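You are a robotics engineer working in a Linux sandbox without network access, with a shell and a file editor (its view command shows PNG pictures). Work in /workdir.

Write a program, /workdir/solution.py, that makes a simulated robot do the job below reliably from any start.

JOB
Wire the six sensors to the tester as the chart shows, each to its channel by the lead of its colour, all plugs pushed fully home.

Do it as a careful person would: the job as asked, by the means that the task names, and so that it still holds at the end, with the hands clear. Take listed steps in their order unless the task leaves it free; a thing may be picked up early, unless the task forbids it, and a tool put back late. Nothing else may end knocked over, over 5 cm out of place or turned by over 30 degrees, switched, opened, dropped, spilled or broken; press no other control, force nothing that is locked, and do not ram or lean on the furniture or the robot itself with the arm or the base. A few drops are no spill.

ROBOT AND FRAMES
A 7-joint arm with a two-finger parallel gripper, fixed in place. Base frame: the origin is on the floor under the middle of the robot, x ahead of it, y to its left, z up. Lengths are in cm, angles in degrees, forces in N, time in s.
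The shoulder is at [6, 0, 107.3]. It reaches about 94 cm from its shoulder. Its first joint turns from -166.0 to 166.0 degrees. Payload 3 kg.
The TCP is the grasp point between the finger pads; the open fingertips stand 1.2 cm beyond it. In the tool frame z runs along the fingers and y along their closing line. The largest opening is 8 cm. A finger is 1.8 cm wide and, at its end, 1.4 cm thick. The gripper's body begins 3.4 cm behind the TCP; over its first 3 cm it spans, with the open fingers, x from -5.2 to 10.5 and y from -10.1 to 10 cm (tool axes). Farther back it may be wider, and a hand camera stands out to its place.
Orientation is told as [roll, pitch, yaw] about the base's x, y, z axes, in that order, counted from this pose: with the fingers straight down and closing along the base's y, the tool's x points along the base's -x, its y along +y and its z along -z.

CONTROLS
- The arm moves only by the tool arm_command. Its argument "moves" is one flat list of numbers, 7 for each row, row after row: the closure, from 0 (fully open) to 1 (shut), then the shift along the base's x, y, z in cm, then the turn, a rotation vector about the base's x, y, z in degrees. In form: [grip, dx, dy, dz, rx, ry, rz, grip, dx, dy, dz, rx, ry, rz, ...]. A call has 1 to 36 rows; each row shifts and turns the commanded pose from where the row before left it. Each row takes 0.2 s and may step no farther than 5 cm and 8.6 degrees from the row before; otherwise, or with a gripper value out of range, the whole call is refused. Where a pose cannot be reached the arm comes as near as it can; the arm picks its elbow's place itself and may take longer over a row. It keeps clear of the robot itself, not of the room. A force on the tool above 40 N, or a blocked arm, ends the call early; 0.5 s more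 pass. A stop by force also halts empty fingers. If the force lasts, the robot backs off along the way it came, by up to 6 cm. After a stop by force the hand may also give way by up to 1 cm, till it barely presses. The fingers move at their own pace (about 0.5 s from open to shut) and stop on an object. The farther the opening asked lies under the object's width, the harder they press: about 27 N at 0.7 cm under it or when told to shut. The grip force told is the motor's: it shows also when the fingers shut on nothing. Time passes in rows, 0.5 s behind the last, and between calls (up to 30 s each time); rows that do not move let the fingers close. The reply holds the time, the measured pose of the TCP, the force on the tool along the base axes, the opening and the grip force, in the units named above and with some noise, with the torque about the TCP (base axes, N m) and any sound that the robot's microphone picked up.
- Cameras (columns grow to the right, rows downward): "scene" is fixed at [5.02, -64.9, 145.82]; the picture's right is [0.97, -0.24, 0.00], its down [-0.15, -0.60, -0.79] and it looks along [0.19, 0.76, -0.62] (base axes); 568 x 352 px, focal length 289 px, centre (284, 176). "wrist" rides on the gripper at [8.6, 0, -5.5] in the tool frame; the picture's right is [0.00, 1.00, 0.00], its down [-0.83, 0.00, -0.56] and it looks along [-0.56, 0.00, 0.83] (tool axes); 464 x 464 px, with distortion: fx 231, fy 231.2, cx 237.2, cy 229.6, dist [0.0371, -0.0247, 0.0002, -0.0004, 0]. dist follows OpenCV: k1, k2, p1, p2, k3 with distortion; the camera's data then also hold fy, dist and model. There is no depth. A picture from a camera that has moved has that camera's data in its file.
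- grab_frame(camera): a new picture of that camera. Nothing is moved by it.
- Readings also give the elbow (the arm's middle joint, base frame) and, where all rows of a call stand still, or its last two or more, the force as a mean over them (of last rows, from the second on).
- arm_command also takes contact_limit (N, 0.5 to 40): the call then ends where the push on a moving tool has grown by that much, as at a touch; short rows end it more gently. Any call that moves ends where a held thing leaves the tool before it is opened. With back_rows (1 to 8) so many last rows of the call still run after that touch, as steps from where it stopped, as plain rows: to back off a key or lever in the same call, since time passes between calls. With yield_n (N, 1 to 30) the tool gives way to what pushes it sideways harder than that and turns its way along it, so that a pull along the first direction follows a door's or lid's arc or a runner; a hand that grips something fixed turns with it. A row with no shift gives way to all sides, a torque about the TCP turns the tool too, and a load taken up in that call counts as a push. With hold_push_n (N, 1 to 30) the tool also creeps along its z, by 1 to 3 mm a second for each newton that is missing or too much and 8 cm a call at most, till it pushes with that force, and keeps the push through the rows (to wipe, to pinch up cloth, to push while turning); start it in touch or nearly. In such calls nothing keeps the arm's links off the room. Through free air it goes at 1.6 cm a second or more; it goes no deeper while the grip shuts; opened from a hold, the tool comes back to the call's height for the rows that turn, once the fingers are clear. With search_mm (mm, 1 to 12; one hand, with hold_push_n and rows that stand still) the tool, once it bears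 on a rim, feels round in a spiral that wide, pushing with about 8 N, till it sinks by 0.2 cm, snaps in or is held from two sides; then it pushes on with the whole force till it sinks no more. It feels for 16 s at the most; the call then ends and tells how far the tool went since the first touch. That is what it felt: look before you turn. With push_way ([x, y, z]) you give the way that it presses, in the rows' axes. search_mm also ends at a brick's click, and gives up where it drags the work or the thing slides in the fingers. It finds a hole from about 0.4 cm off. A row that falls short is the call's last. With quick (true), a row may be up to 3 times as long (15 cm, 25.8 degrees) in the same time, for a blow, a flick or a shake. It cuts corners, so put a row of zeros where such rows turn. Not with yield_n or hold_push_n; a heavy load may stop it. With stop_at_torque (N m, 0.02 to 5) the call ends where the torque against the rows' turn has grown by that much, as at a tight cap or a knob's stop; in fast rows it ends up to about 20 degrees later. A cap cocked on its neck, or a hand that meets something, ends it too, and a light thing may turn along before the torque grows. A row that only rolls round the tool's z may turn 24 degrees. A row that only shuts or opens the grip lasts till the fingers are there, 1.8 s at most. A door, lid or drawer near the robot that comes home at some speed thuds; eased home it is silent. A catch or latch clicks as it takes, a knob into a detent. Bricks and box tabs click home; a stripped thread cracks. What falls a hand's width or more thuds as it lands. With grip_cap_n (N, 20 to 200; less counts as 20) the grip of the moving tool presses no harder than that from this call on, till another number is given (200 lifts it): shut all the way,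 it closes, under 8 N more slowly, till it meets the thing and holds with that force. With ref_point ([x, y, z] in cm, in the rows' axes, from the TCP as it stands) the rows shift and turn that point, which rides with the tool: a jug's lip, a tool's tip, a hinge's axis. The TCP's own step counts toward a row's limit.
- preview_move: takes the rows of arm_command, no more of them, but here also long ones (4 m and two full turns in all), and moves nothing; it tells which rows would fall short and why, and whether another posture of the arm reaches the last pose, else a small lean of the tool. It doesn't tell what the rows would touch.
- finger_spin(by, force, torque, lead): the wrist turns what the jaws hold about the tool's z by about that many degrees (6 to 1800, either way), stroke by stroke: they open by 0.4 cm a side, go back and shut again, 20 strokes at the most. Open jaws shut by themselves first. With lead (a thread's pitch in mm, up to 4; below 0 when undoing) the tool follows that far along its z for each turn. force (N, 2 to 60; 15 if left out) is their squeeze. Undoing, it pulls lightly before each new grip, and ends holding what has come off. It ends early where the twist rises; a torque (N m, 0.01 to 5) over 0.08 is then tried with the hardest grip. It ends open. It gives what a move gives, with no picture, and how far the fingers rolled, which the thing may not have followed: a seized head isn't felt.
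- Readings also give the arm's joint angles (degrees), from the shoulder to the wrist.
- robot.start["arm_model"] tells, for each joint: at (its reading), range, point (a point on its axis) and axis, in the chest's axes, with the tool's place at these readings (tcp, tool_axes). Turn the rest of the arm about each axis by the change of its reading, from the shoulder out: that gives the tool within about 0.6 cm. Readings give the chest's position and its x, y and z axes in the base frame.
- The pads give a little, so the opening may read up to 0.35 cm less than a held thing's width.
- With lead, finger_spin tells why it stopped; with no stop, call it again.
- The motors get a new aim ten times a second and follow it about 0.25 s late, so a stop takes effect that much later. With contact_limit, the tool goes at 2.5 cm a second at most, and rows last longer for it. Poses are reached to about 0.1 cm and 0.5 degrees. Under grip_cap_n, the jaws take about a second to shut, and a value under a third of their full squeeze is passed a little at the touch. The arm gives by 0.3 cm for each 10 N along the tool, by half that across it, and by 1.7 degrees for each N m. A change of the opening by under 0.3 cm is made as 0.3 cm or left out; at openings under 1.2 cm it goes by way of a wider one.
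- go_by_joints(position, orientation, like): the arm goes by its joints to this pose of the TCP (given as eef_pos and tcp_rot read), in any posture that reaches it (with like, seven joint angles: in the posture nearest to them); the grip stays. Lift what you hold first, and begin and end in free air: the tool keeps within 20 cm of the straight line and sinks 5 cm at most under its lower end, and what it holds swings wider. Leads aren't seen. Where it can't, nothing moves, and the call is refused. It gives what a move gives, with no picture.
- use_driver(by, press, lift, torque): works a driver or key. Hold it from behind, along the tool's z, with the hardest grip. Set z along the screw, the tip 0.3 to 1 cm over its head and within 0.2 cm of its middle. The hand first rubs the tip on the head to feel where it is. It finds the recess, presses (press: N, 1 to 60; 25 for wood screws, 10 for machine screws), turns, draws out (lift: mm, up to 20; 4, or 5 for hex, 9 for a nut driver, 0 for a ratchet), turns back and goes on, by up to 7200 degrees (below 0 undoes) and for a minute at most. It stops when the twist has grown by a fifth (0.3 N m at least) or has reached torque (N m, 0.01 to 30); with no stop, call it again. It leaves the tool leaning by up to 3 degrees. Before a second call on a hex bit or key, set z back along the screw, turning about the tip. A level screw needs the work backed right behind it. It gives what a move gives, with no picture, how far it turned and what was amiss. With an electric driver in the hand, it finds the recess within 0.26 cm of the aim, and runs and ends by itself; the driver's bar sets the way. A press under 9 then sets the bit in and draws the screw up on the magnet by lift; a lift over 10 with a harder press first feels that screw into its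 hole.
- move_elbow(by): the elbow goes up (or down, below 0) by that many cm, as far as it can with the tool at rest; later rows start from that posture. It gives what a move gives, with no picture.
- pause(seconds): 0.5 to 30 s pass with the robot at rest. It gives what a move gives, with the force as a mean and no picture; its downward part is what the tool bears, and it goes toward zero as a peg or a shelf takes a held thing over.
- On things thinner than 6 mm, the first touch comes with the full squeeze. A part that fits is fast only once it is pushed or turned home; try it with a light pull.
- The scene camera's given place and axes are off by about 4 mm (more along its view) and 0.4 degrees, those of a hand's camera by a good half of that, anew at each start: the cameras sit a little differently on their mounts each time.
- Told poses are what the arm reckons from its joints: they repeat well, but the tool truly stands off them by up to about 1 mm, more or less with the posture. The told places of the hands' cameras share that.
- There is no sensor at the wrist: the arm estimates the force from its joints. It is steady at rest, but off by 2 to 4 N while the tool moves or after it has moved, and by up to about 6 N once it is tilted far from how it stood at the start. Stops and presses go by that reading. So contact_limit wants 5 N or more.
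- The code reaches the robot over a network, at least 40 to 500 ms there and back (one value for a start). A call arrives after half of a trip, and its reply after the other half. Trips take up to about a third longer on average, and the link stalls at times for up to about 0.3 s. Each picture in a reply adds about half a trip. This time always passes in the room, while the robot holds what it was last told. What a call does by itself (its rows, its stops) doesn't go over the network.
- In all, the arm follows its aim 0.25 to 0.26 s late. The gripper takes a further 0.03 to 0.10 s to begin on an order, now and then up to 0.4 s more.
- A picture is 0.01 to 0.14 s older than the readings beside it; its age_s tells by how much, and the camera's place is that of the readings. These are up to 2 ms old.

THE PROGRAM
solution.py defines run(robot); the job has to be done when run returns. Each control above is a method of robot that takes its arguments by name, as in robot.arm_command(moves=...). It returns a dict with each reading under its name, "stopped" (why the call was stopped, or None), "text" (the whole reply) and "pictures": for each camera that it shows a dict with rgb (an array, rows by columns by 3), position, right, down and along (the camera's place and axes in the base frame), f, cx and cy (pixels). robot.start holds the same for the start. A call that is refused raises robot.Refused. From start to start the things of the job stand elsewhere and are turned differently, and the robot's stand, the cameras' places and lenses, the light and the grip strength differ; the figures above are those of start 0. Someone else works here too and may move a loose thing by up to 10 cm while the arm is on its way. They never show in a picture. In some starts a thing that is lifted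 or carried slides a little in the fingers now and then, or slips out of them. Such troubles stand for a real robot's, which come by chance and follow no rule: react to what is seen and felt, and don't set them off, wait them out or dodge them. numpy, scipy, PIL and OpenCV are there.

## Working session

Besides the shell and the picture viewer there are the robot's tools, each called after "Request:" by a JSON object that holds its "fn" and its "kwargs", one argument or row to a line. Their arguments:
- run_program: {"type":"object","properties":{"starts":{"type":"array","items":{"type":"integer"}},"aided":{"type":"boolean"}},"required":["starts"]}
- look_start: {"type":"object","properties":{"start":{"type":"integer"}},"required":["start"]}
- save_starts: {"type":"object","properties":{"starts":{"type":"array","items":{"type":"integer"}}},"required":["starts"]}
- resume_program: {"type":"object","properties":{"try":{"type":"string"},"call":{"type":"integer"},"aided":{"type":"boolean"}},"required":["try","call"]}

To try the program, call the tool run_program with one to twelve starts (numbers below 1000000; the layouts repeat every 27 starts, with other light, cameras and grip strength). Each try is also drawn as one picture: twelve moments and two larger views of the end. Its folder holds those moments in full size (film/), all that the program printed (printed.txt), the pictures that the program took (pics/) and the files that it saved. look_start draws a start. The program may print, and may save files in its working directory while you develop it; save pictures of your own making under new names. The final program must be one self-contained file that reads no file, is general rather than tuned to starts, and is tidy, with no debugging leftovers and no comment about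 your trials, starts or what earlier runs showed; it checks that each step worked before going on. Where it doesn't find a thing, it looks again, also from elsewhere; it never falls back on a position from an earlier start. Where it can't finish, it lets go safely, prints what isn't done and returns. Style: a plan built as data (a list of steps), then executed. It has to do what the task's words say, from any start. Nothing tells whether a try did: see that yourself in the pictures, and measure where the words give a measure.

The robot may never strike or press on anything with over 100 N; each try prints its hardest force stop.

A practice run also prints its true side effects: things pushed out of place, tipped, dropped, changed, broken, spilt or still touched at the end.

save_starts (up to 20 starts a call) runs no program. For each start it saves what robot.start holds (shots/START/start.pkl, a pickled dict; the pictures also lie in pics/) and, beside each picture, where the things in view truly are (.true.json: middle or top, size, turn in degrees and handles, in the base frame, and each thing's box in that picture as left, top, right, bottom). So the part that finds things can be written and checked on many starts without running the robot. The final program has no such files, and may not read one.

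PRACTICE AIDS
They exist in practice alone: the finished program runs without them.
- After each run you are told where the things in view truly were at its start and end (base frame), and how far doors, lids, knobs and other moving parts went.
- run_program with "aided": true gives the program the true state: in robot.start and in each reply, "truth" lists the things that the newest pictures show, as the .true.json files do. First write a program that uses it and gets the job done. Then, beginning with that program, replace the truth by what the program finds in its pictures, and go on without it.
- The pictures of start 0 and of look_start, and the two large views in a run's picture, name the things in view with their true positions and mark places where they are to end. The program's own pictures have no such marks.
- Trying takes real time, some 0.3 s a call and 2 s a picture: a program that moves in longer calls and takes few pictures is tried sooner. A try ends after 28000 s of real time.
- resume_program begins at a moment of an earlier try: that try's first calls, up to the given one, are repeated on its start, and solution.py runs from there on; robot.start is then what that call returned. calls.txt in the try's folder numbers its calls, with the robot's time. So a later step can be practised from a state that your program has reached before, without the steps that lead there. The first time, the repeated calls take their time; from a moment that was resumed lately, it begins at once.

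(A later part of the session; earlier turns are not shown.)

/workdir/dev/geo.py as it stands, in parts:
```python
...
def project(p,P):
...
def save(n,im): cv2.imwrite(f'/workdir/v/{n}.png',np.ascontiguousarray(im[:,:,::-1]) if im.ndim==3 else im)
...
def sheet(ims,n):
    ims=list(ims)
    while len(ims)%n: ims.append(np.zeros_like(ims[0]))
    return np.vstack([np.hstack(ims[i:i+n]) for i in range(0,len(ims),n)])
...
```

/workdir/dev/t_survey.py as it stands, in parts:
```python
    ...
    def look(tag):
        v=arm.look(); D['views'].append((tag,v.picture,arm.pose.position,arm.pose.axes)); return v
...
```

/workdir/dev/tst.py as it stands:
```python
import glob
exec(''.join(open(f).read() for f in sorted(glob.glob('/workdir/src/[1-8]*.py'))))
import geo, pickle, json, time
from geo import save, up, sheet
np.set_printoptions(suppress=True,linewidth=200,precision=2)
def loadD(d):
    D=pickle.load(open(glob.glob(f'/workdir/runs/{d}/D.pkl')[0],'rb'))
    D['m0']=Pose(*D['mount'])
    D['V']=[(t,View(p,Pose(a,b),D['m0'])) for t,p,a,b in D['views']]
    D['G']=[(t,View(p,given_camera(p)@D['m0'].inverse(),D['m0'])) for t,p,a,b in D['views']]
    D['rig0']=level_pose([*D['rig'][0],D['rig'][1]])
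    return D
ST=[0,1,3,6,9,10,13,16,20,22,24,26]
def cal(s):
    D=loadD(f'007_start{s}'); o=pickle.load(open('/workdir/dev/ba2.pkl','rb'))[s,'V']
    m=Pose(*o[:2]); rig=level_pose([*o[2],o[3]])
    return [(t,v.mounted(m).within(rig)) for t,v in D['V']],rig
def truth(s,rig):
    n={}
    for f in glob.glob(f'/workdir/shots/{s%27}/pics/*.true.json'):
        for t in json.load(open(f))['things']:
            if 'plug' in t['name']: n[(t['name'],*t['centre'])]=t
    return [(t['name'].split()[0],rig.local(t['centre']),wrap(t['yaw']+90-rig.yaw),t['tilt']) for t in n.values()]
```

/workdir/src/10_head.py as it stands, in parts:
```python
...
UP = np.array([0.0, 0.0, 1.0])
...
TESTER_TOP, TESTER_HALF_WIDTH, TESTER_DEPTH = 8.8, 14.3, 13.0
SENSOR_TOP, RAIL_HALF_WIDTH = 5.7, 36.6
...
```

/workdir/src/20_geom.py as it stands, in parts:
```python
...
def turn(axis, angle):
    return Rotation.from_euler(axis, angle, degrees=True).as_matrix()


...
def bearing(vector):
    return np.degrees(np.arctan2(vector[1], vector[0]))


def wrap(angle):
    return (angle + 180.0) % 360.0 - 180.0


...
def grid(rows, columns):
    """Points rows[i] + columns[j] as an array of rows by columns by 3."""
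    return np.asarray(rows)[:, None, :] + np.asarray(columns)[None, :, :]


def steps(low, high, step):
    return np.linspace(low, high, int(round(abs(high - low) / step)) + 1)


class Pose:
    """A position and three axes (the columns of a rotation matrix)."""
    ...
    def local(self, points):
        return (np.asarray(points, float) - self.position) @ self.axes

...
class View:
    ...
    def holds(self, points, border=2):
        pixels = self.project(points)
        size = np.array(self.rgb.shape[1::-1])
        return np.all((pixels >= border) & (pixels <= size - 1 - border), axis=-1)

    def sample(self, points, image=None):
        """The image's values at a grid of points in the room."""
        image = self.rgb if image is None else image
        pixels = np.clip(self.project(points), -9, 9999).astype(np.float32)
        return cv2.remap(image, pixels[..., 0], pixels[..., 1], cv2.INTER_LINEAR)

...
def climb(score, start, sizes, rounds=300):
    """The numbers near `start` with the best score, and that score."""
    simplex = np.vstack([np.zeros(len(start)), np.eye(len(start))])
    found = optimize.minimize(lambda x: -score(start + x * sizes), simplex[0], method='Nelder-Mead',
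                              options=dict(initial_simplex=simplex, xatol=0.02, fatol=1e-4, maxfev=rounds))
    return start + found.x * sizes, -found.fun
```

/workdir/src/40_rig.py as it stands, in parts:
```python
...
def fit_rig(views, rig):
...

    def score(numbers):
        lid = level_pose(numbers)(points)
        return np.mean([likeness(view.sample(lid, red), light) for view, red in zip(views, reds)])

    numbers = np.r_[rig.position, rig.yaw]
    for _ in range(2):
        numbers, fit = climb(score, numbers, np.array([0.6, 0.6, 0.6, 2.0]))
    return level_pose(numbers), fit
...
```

View /workdir/v/a.png

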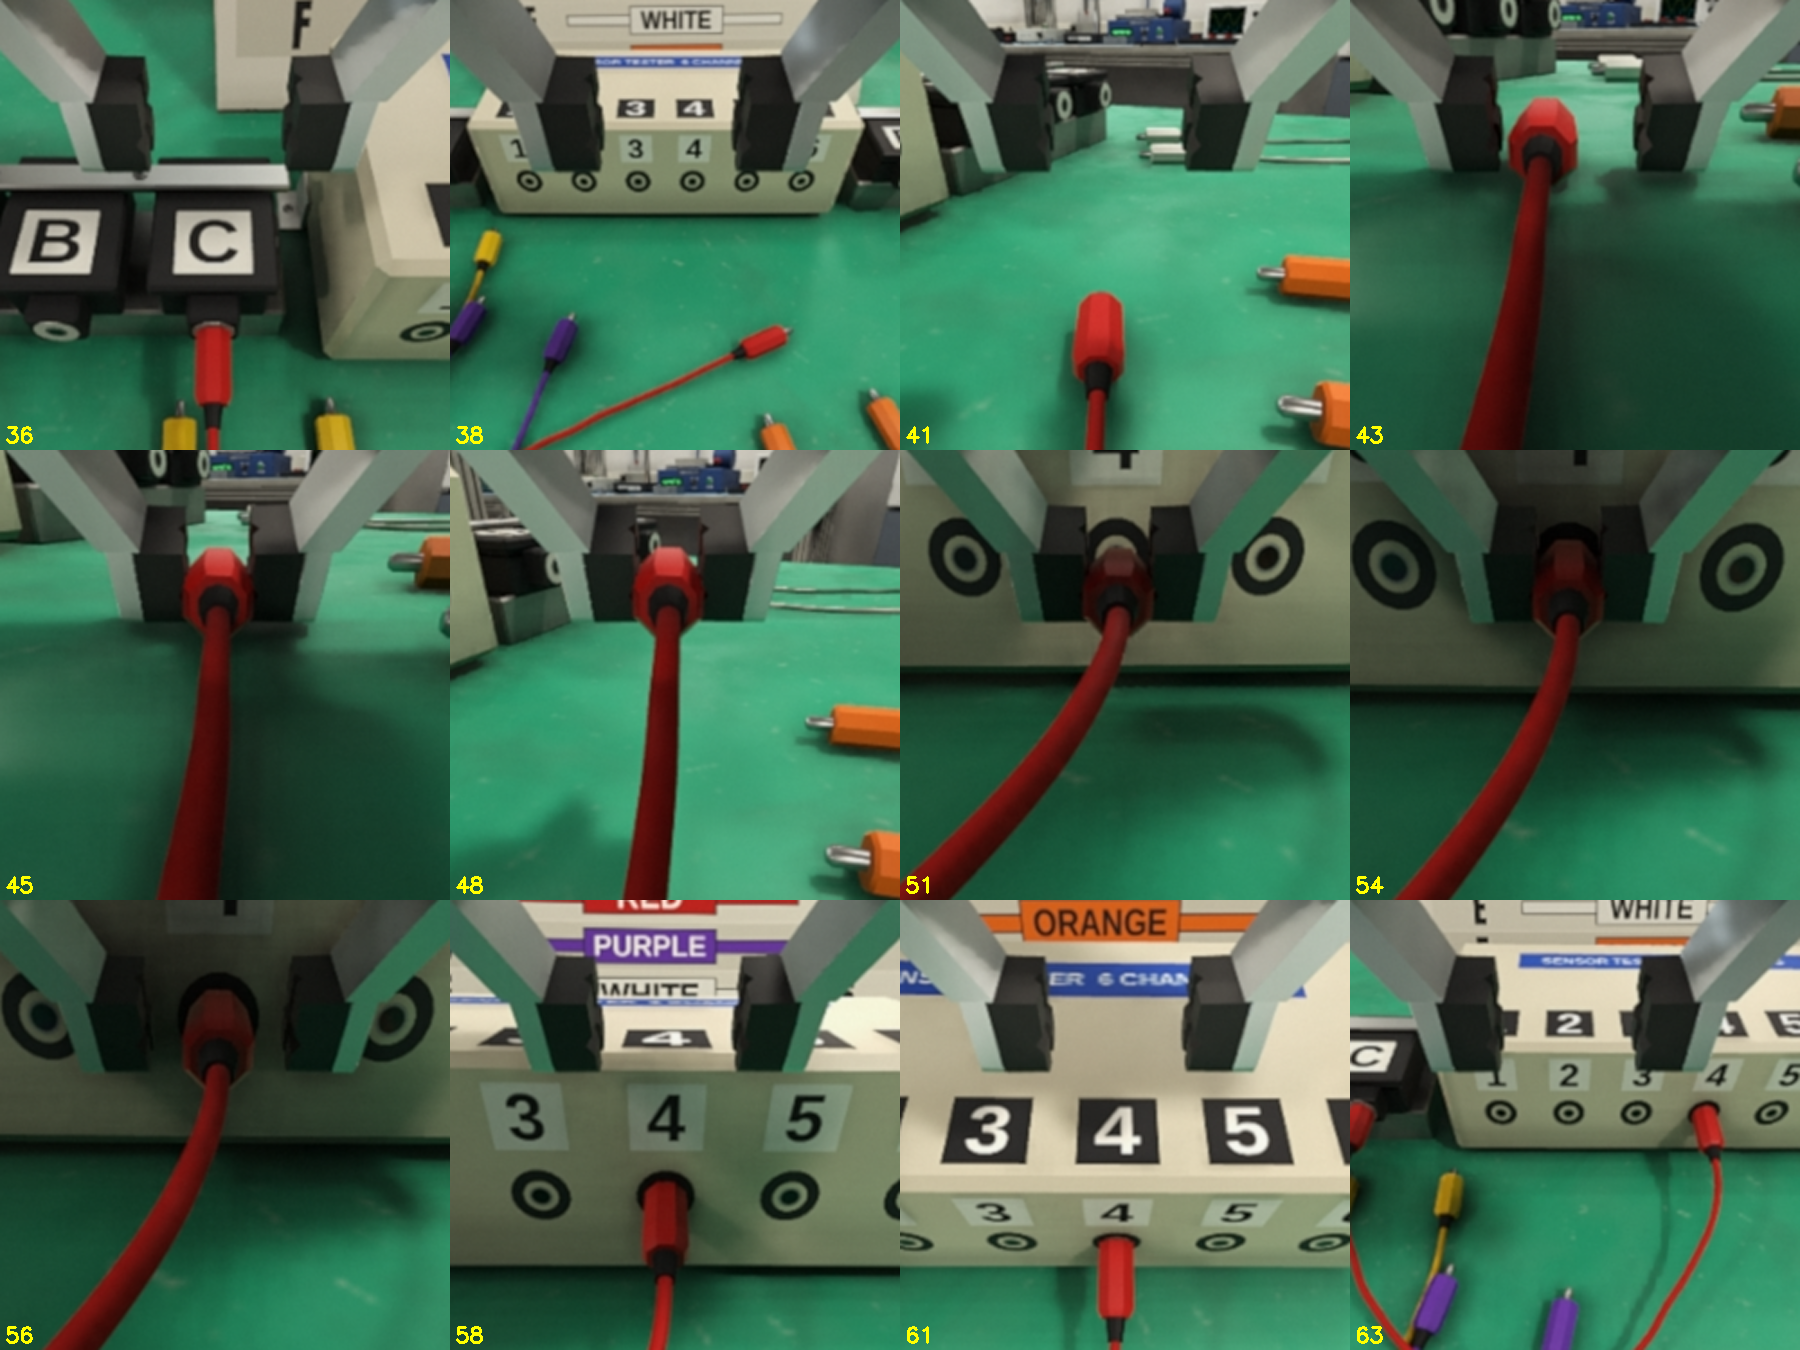

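```bash
cd /workdir && cat >> src/10_head.py <<'E'

# The leads.  Tints are (red - green, blue - yellow) shares with the tester's lid as white.
TINTS = {'yellow': (0.075, -0.33), 'blue': (-0.12, 0.42), 'red': (0.47, -0.245),
         'purple': (0.095, 0.29), 'white': (-0.012, 0.03), 'orange': (0.28, -0.3)}
PLUG_RADIUS, PLUG_FRONT, PIN_TIP = 0.7, 1.6, 2.5
BODY_PROFILE = [(-1.55, 0.52), (-1.2, PLUG_RADIUS), (PLUG_FRONT, PLUG_RADIUS)]
BOOT_PROFILE = [(-2.5, 0.27), (-1.55, 0.39)]
E
cat > src/60_plugs.py <<'E'


# ---------------------------------------------------------------- plugs in pictures

def eight_sided(profile):
    angles = np.radians(22.5 + 45 * np.arange(8))
    corners = np.stack([0 * angles, np.cos(angles), np.sin(angles)], axis=1) / np.cos(angles[0])
    return np.vstack([corners * radius + [x, 0, 0] for x, radius in profile])


BODY, BOOT = eight_sided(BODY_PROFILE), eight_sided(BOOT_PROFILE)


def tints(rgb, white):
    levels = cv2.GaussianBlur(np.float32(rgb / white), (0, 0), 0.5)
    red, green, blue = np.moveaxis(levels / (levels.sum(axis=-1, keepdims=True) + 0.06), -1, 0)
    return np.stack([red - green, blue - (red + green) / 2], axis=-1), levels.max(axis=-1)


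class Palette:
    """Tells the leads' colours apart, given how the tester's lid and the bench look."""

    def __init__(self, view):
        lid = grid(np.outer(steps(5, 8, 0.2), [1, 0, 0]), np.outer(steps(-8, 8, 0.2), [0, 1, 0]))
        bench = grid(np.outer(steps(-20, -4, 0.5), [1, 0, 0]), np.outer(steps(-16, 16, 0.5), [0, 1, 0]))
        self.white = np.median(view.sample(lid + TESTER_TOP * UP), axis=(0, 1))
        self.bench = np.median(tints(view.sample(bench), self.white)[0], axis=(0, 1))

    def masks(self, view):
        """For each colour and for black, how far each pixel is of it, from 0 to 1."""
        tint, level = tints(view.rgb, self.white)
        masks = {'black': np.clip((0.3 - level) / 0.14, 0, 1)
                 * np.clip((0.24 - np.linalg.norm(tint, axis=-1)) / 0.1, 0, 1)}
        for colour, pure in TINTS.items():
            way = pure - self.bench
            length = np.linalg.norm(way)
            share = (tint - self.bench) @ way / length ** 2
            aside = np.abs((tint - self.bench) @ [-way[1], way[0]]) / length
            if colour == 'white':
                mask = np.clip((share - 0.55) / 0.3, 0, 1) * np.clip((level - 0.3) / 0.15, 0, 1)
                mask *= np.clip((1.35 - share) / 0.15, 0, 1) * np.clip((0.07 - aside) / 0.03, 0, 1)
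            else:
                off_hue = np.abs(wrap(np.degrees(np.arctan2(tint[..., 1], tint[..., 0])) - bearing(pure)))
                near = np.maximum((0.065 - aside) / 0.03, (13 - off_hue) / 5 * (share > 0.6))
                mask = np.clip((share - 0.25) / 0.5, 0, 1) * np.clip(near, 0, 1)
            masks[colour] = np.float32(mask)
        return masks


def depth_inside(corners, pixels):
    """How many pixels deep each pixel lies in the convex hull of the corners."""
    hull = cv2.convexHull(np.float32(corners))[:, 0]
    sides = np.roll(hull, -1, axis=0) - hull
    normals = sides[:, ::-1] * np.float32([-1, 1]) / (np.linalg.norm(sides, axis=1, keepdims=True) + 1e-6)
    return (normals @ pixels.T - (hull * normals).sum(axis=1, keepdims=True)).min(axis=0)


class PlugPatch:
    """The part of a picture round a plug, against which poses of that plug are scored."""

    def __init__(self, view, masks, colour, middle, span=3.4):
        self.view = view
        self.scale = view.picture['f'] / view.camera.local(middle)[2]
        centre = view.project(middle)
        low, high = (np.clip(centre + sign * span * self.scale, 0, len(view.rgb)).astype(int) for sign in (-1, 1))
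        skip = max(1, int(self.scale / 12))
        rows, columns = np.mgrid[low[1]:high[1]:skip, low[0]:high[0]:skip].reshape(2, -1)
        self.pixels = np.float32(np.c_[columns, rows])
        self.colour, self.black = masks[colour][rows, columns], masks['black'][rows, columns]
        self.area = 3 * (self.scale / skip) ** 2
        self.blur = 1.5 * skip

    def parts(self, plug):
        body, boot = (np.clip(depth_inside(self.view.project(plug(part)), self.pixels) / self.blur + 0.5, 0, 1)
                      for part in (BODY, BOOT))
        if plug.local(self.view.camera.position)[0] < BOOT_PROFILE[1][0]:
            return body * (1 - boot), boot
        return body, boot * (1 - body)

    def score(self, plug):
        body, boot = self.parts(plug)
        return (body @ (2 * self.colour - 1) + boot @ (2 * self.black - self.colour - 0.5)) / self.area

    def quality(self, plug):
        """How well the body is filled with the colour and ends there, and how black the boot is."""
        body, boot = self.parts(plug)
        depth = depth_inside(self.view.project(plug(BODY)), self.pixels) / self.scale
        rim = np.float32((depth < -0.15) & (depth > -0.6))
        filled, spilt, black = (part @ mask / (part.sum() + 1e-6) for part, mask in
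                                ((body, self.colour), (rim, self.colour), (boot, self.black)))
        return filled - spilt, black


def lying(x, y, yaw, height=PLUG_RADIUS, pitch=0.0):
    return Pose([x, y, height], turn('z', yaw) @ turn('y', pitch))


def fit_lying(patch, x, y, yaws):
    yaw = max(yaws, key=lambda yaw: patch.score(lying(x, y, yaw)))
    numbers, _ = climb(lambda numbers: patch.score(lying(*numbers)), np.array([x, y, yaw]), np.array([0.3, 0.3, 8]))
    return lying(*numbers)


def hidden(view, points):
    """Which points are out of the picture or behind the hand, the tester or the sensors."""
    blocked = ~view.holds(points, 6)
    pixels = np.float32(view.project(points)).reshape(-1, 2)
    for corners in [view.tool(part) for part in hand_outlines(view.picture['gap'])] + RIG_BLOCKS:
        if view.camera.local(corners)[:, 2].min() > 0:
            blocked |= (depth_inside(view.project(corners), pixels) > -1).reshape(blocked.shape)
    return blocked


def box(xs, ys, zs):
    return np.array(list(itertools.product(xs, ys, zs)), float)


def hand_outlines(gap):
    """Corners of the convex parts of the hand that the wrist camera sees."""
    parts = [box((-2, 2), (-10, 10), (-5, -3.7))]
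    for side in (1, -1):
        parts.append(box((-0.9, 0.9), side * (gap / 2 + np.array([0, 1.45])), (-0.6, 1.0)))
        parts.append(np.vstack([box((-0.9, 0.9), side * (gap / 2 + np.array([0, 1.45])), [-0.6]),
                                box((-1.1, 1.1), side * (gap / 2 + np.array([1.0, 3.0])), [-3.7])]))
    return parts


RIG_BLOCKS = [box((0, TESTER_DEPTH), (-TESTER_HALF_WIDTH, TESTER_HALF_WIDTH), (0.8, TESTER_TOP)),
              box((0.8, 8), (16.4, RAIL_HALF_WIDTH), (0, 6.4)), box((0.8, 8), (-16.4, -RAIL_HALF_WIDTH), (0, 6.4))]


def loose_plugs(view, masks, colours):
    """The plugs of these colours that lie on the bench in a picture: colour, pose and quality."""
    step = 0.15
    span = steps(-33, 33, step)
    points = grid(np.outer(span, [1, 0, 0]), np.outer(span, [0, 1, 0])) + [*view.camera.position[:2], PLUG_RADIUS]
    sight = points - view.camera.position
    shown = ~hidden(view, points) & (-sight[..., 2] > 0.3 * np.linalg.norm(sight, axis=-1))
    found = []
    for colour in colours:
        plan = view.sample(points, masks[colour]) * shown
        core = cv2.GaussianBlur(plan, (0, 0), 0.45 / step)
        core -= 0.8 * cv2.GaussianBlur(plan, (0, 0), 2.0 / step)
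        blobs, count = ndimage.label(core > 0.4)
        for row, column in ndimage.center_of_mass(core, blobs, range(1, count + 1)):
            middle = points[int(round(row)), int(round(column))]
            patch = PlugPatch(view, masks, colour, middle)
            plug = fit_lying(patch, *middle[:2], steps(0, 340, 20))
            filled, black = patch.quality(plug)
            found.append((colour, plug, filled, black, hidden(view, plug(np.vstack([BODY, BOOT]))).mean()))
    return found
E
cd dev; sed -i "s/    return \[(t,v.mounted(m).within(rig)) for t,v in D\['V'\]\],rig/    for t,v in D['V']: v.picture['gap']={'g3':3,'g0':0}.get(t,8)\n&/" tst.py
cat >> tst.py <<'E'
def draw(im,view,plug,k,c=(255,255,255)):
    for part in (BODY,BOOT):
        h=cv2.convexHull(np.float32((view.project(plug(part))+0.5)*k-0.5))
        cv2.polylines(im,[np.round(h*16).astype(np.int32)],True,c,1,cv2.LINE_AA,4)
def crop(view,plug,span=3.2,n=200,txt=None,rgb=None):
    c=view.project(plug.position); r=span*view.picture['f']/view.camera.local(plug.position)[2]; k=n/(2*r)
    M=np.float32([[k,0,n/2-k*c[0]],[0,k,n/2-k*c[1]]]); im=cv2.warpAffine(np.ascontiguousarray(view.rgb if rgb is None else rgb),M,(n,n),flags=cv2.INTER_CUBIC)
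    for part in (BODY,BOOT):
        h=cv2.convexHull(np.float32((view.project(plug(part))-c)*k+n/2))
        cv2.polylines(im,[np.round(h*16).astype(np.int32)],True,(0,255,255),1,cv2.LINE_AA,4)
    im=np.ascontiguousarray(im[::-1,::-1])
    if txt: cv2.putText(im,str(txt),(2,12),0,0.42,(255,255,255),1,cv2.LINE_AA)
    return im
E
cat > x.py <<'E'
from tst import *
E=[];ims=[];R=[]
for s in ST:
    V,rig=cal(s); T=truth(s,rig); pal=Palette(dict(V)['lid']); t0=time.time()
    for t,v in V:
        if t not in('over',): continue
        F=loose_plugs(v,pal.masks(v),TINTS)
        for c,p,f,b,h in F:
            d=[(np.linalg.norm(q[:2]-p.position[:2]),q,y) for n,q,y,_ in T if n==c]
            e=None
            if d and min(x[0] for x in d)<1.5:
                _,q,y=min(d,key=lambda x:x[0]); e=[*(p.position-q),wrap(p.yaw-y)]
                if h==0: E.append([s,*e,f,b])
            R.append((min(f,b+0.3),crop(v,p,txt=f'{s} {c[:3]} {f:.2f} {b:.2f} {h:.1f}',n=180),h))
    print(s,round(time.time()-t0,1),pal.bench,np.mean([e for e in E if e[0]==s],0)[1:],np.std([e for e in E if e[0]==s],0)[1:])
R=[r for r in R if r[2]<0.1]
R.sort(key=lambda r:r[0]); print(len(R))
save('a',sheet([r[1] for r in R[:40]+R[40::20][:10]],10))
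E
rm ../v/a.png; python3 x.py
```

```text
0 1.4 [-0.31  0.07] [ 0.04  0.07  0.06 27.22  0.89  0.12] [  0.18   0.07   0.   145.42   0.05   0.18]
1 1.2 [-0.3   0.08] [ 0.12  0.12  0.06 19.51  0.89  0.17] [  0.17   0.11   0.   144.66   0.04   0.23]
3 1.2 [-0.3   0.08] [-0.21  0.03 -0.03 28.96  0.94  0.38] [ 0.09  0.04  0.   67.03  0.01  0.18]
6 1.1 [-0.3   0.09] [ -0.02  -0.06   0.01 -34.27   0.92   0.25] [  0.12   0.06   0.   129.9    0.04   0.25]
9 1.2 [-0.3  0.1] [  0.04   0.05   0.07 -10.66   0.89   0.13] [  0.12   0.07   0.   156.18   0.04   0.27]
10 1.3 [-0.3   0.07] [  0.15   0.01   0.12 -19.31   0.85   0.12] [  0.15   0.13   0.   162.38   0.26   0.22]
13 1.7 [-0.29  0.08] [ 0.07 -0.04  0.01 88.92  0.85  0.07] [  0.14   0.09   0.   139.18   0.19   0.14]
16 1.2 [-0.31  0.09] [  0.24   0.12   0.12 -47.16   0.88   0.08] [  0.13   0.1    0.   162.73   0.06   0.15]
20 1.1 [-0.3   0.07] [  0.05   0.1    0.09 -89.11   0.91   0.15] [  0.13   0.04   0.   115.68   0.03   0.18]
22 1.1 [-0.3   0.09] [ 0.09 -0.02  0.06 52.35  0.9   0.15] [  0.14   0.05   0.   147.18   0.05   0.21]
24 1.2 [-0.3   0.08] [ 0.02 -0.03  0.04 11.18  0.91  0.13] [  0.13   0.05   0.   148.09   0.03   0.2 ]
26 1.3 [-0.31  0.08] [-0.06  0.07 -0.02 63.64  0.84  0.16] [  0.14   0.27   0.   127.85   0.25   0.21]
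345
```

View /workdir/v/a.png

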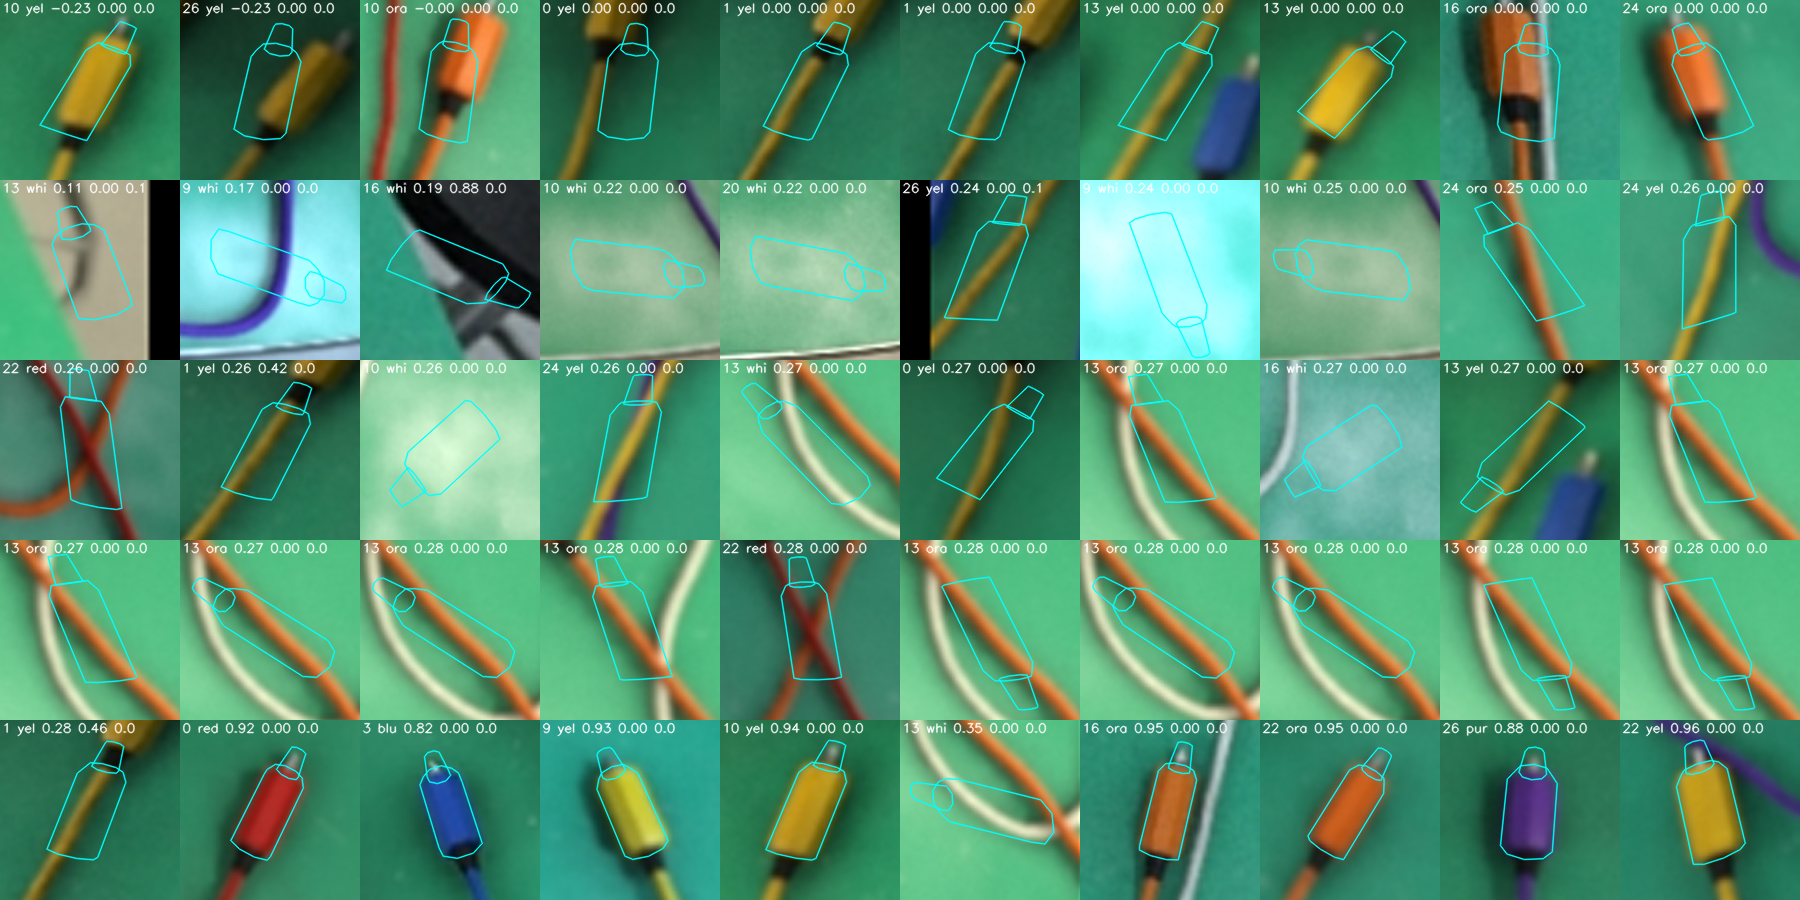

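```bash
cd /workdir && python3 - <<'E'
p='/workdir/src/60_plugs.py'; s=open(p).read()
s=s.replace('''        """For each colour and for black, how far each pixel is of it, from 0 to 1."""''','''        """For each colour, how far each pixel is of it, from 0 to 1; also each pixel's level."""''')
s=s.replace('''        masks = {'black': np.clip((0.3 - level) / 0.14, 0, 1)
                 * np.clip((0.24 - np.linalg.norm(tint, axis=-1)) / 0.1, 0, 1)}
''','''        masks = {'level': level}
''')
s=s.replace('''        self.colour, self.black = masks[colour][rows, columns], masks['black'][rows, columns]
''','''        self.colour, level = masks[colour][rows, columns], masks['level'][rows, columns]
        self.black = np.clip((0.8 - level / (np.percentile(level, 60) + 0.01)) / 0.35, 0, 1)
''')
s=s.replace("boot @ (2 * self.black - self.colour - 0.5))","boot @ (2 * self.black - 1))")
s=s.replace("core > 0.4)","core > 0.45)")
s=s.replace('''    yaw = max(yaws, key=lambda yaw: patch.score(lying(x, y, yaw)))
    numbers, _ = climb(lambda numbers: patch.score(lying(*numbers)), np.array([x, y, yaw]), np.array([0.3, 0.3, 8]))
    return lying(*numbers)
''','''    def score(numbers):
        return patch.score(lying(*numbers))

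    yaw = max(yaws, key=lambda yaw: score([x, y, yaw]))
    fits = [climb(score, np.array([x, y, way]), np.array([0.3, 0.3, 8])) for way in (yaw, yaw + 180)]
    return lying(*max(fits, key=lambda fit: fit[1])[0])
''')
open(p,'w').write(s)
E
cd dev; sed -i 's/R=\[r for r in R if r\[2\]<0.1\]/R=[r for r in R if r[2]<0.1 and r[0]>0.3]/; s/if h==0: E/if h==0 and f>0.5: E/' x.py; rm ../v/a.png; python3 x.py
```

```text
0 1.5 [-0.31  0.07] [-0.15  0.06  0.06 -0.87  0.9   0.81] [0.03 0.08 0.   2.45 0.03 0.06]
1 1.2 [-0.3   0.08] [-0.06  0.14  0.06 -0.38  0.9   0.81] [0.05 0.12 0.   2.42 0.03 0.06]
3 1.3 [-0.3   0.08] [-0.21  0.01 -0.03 -1.31  0.93  0.87] [0.03 0.04 0.   1.55 0.02 0.02]
6 1.4 [-0.3   0.09] [-0.12 -0.04  0.01 -0.65  0.91  0.87] [0.04 0.06 0.   2.33 0.04 0.04]
9 1.4 [-0.3  0.1] [-0.16  0.06  0.07 -2.54  0.89  0.82] [0.05 0.11 0.   2.92 0.04 0.09]
10 1.4 [-0.3   0.07] [-0.04  0.03  0.12 -1.53  0.91  0.82] [0.03 0.13 0.   2.64 0.03 0.09]
13 1.3 [-0.29  0.08] [-0.15  0.05  0.01 -2.09  0.89  0.78] [0.05 0.06 0.   3.61 0.03 0.09]
16 1.3 [-0.31  0.09] [-0.03  0.1   0.12 -0.13  0.89  0.81] [0.04 0.08 0.   2.46 0.05 0.06]
20 1.3 [-0.3   0.07] [-0.09  0.07  0.09 -0.1   0.91  0.85] [0.06 0.05 0.   1.53 0.03 0.04]
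22 1.3 [-0.3   0.09] [-0.11 -0.01  0.06 -1.69  0.89  0.79] [0.04 0.08 0.   3.39 0.04 0.13]
24 1.3 [-0.3   0.08] [-0.17 -0.01  0.04 -1.48  0.91  0.81] [0.05 0.08 0.   2.86 0.02 0.09]
26 1.6 [-0.31  0.08] [-0.2   0.05 -0.02 -0.59  0.91  0.79] [0.06 0.07 0.   3.22 0.03 0.07]
281
```

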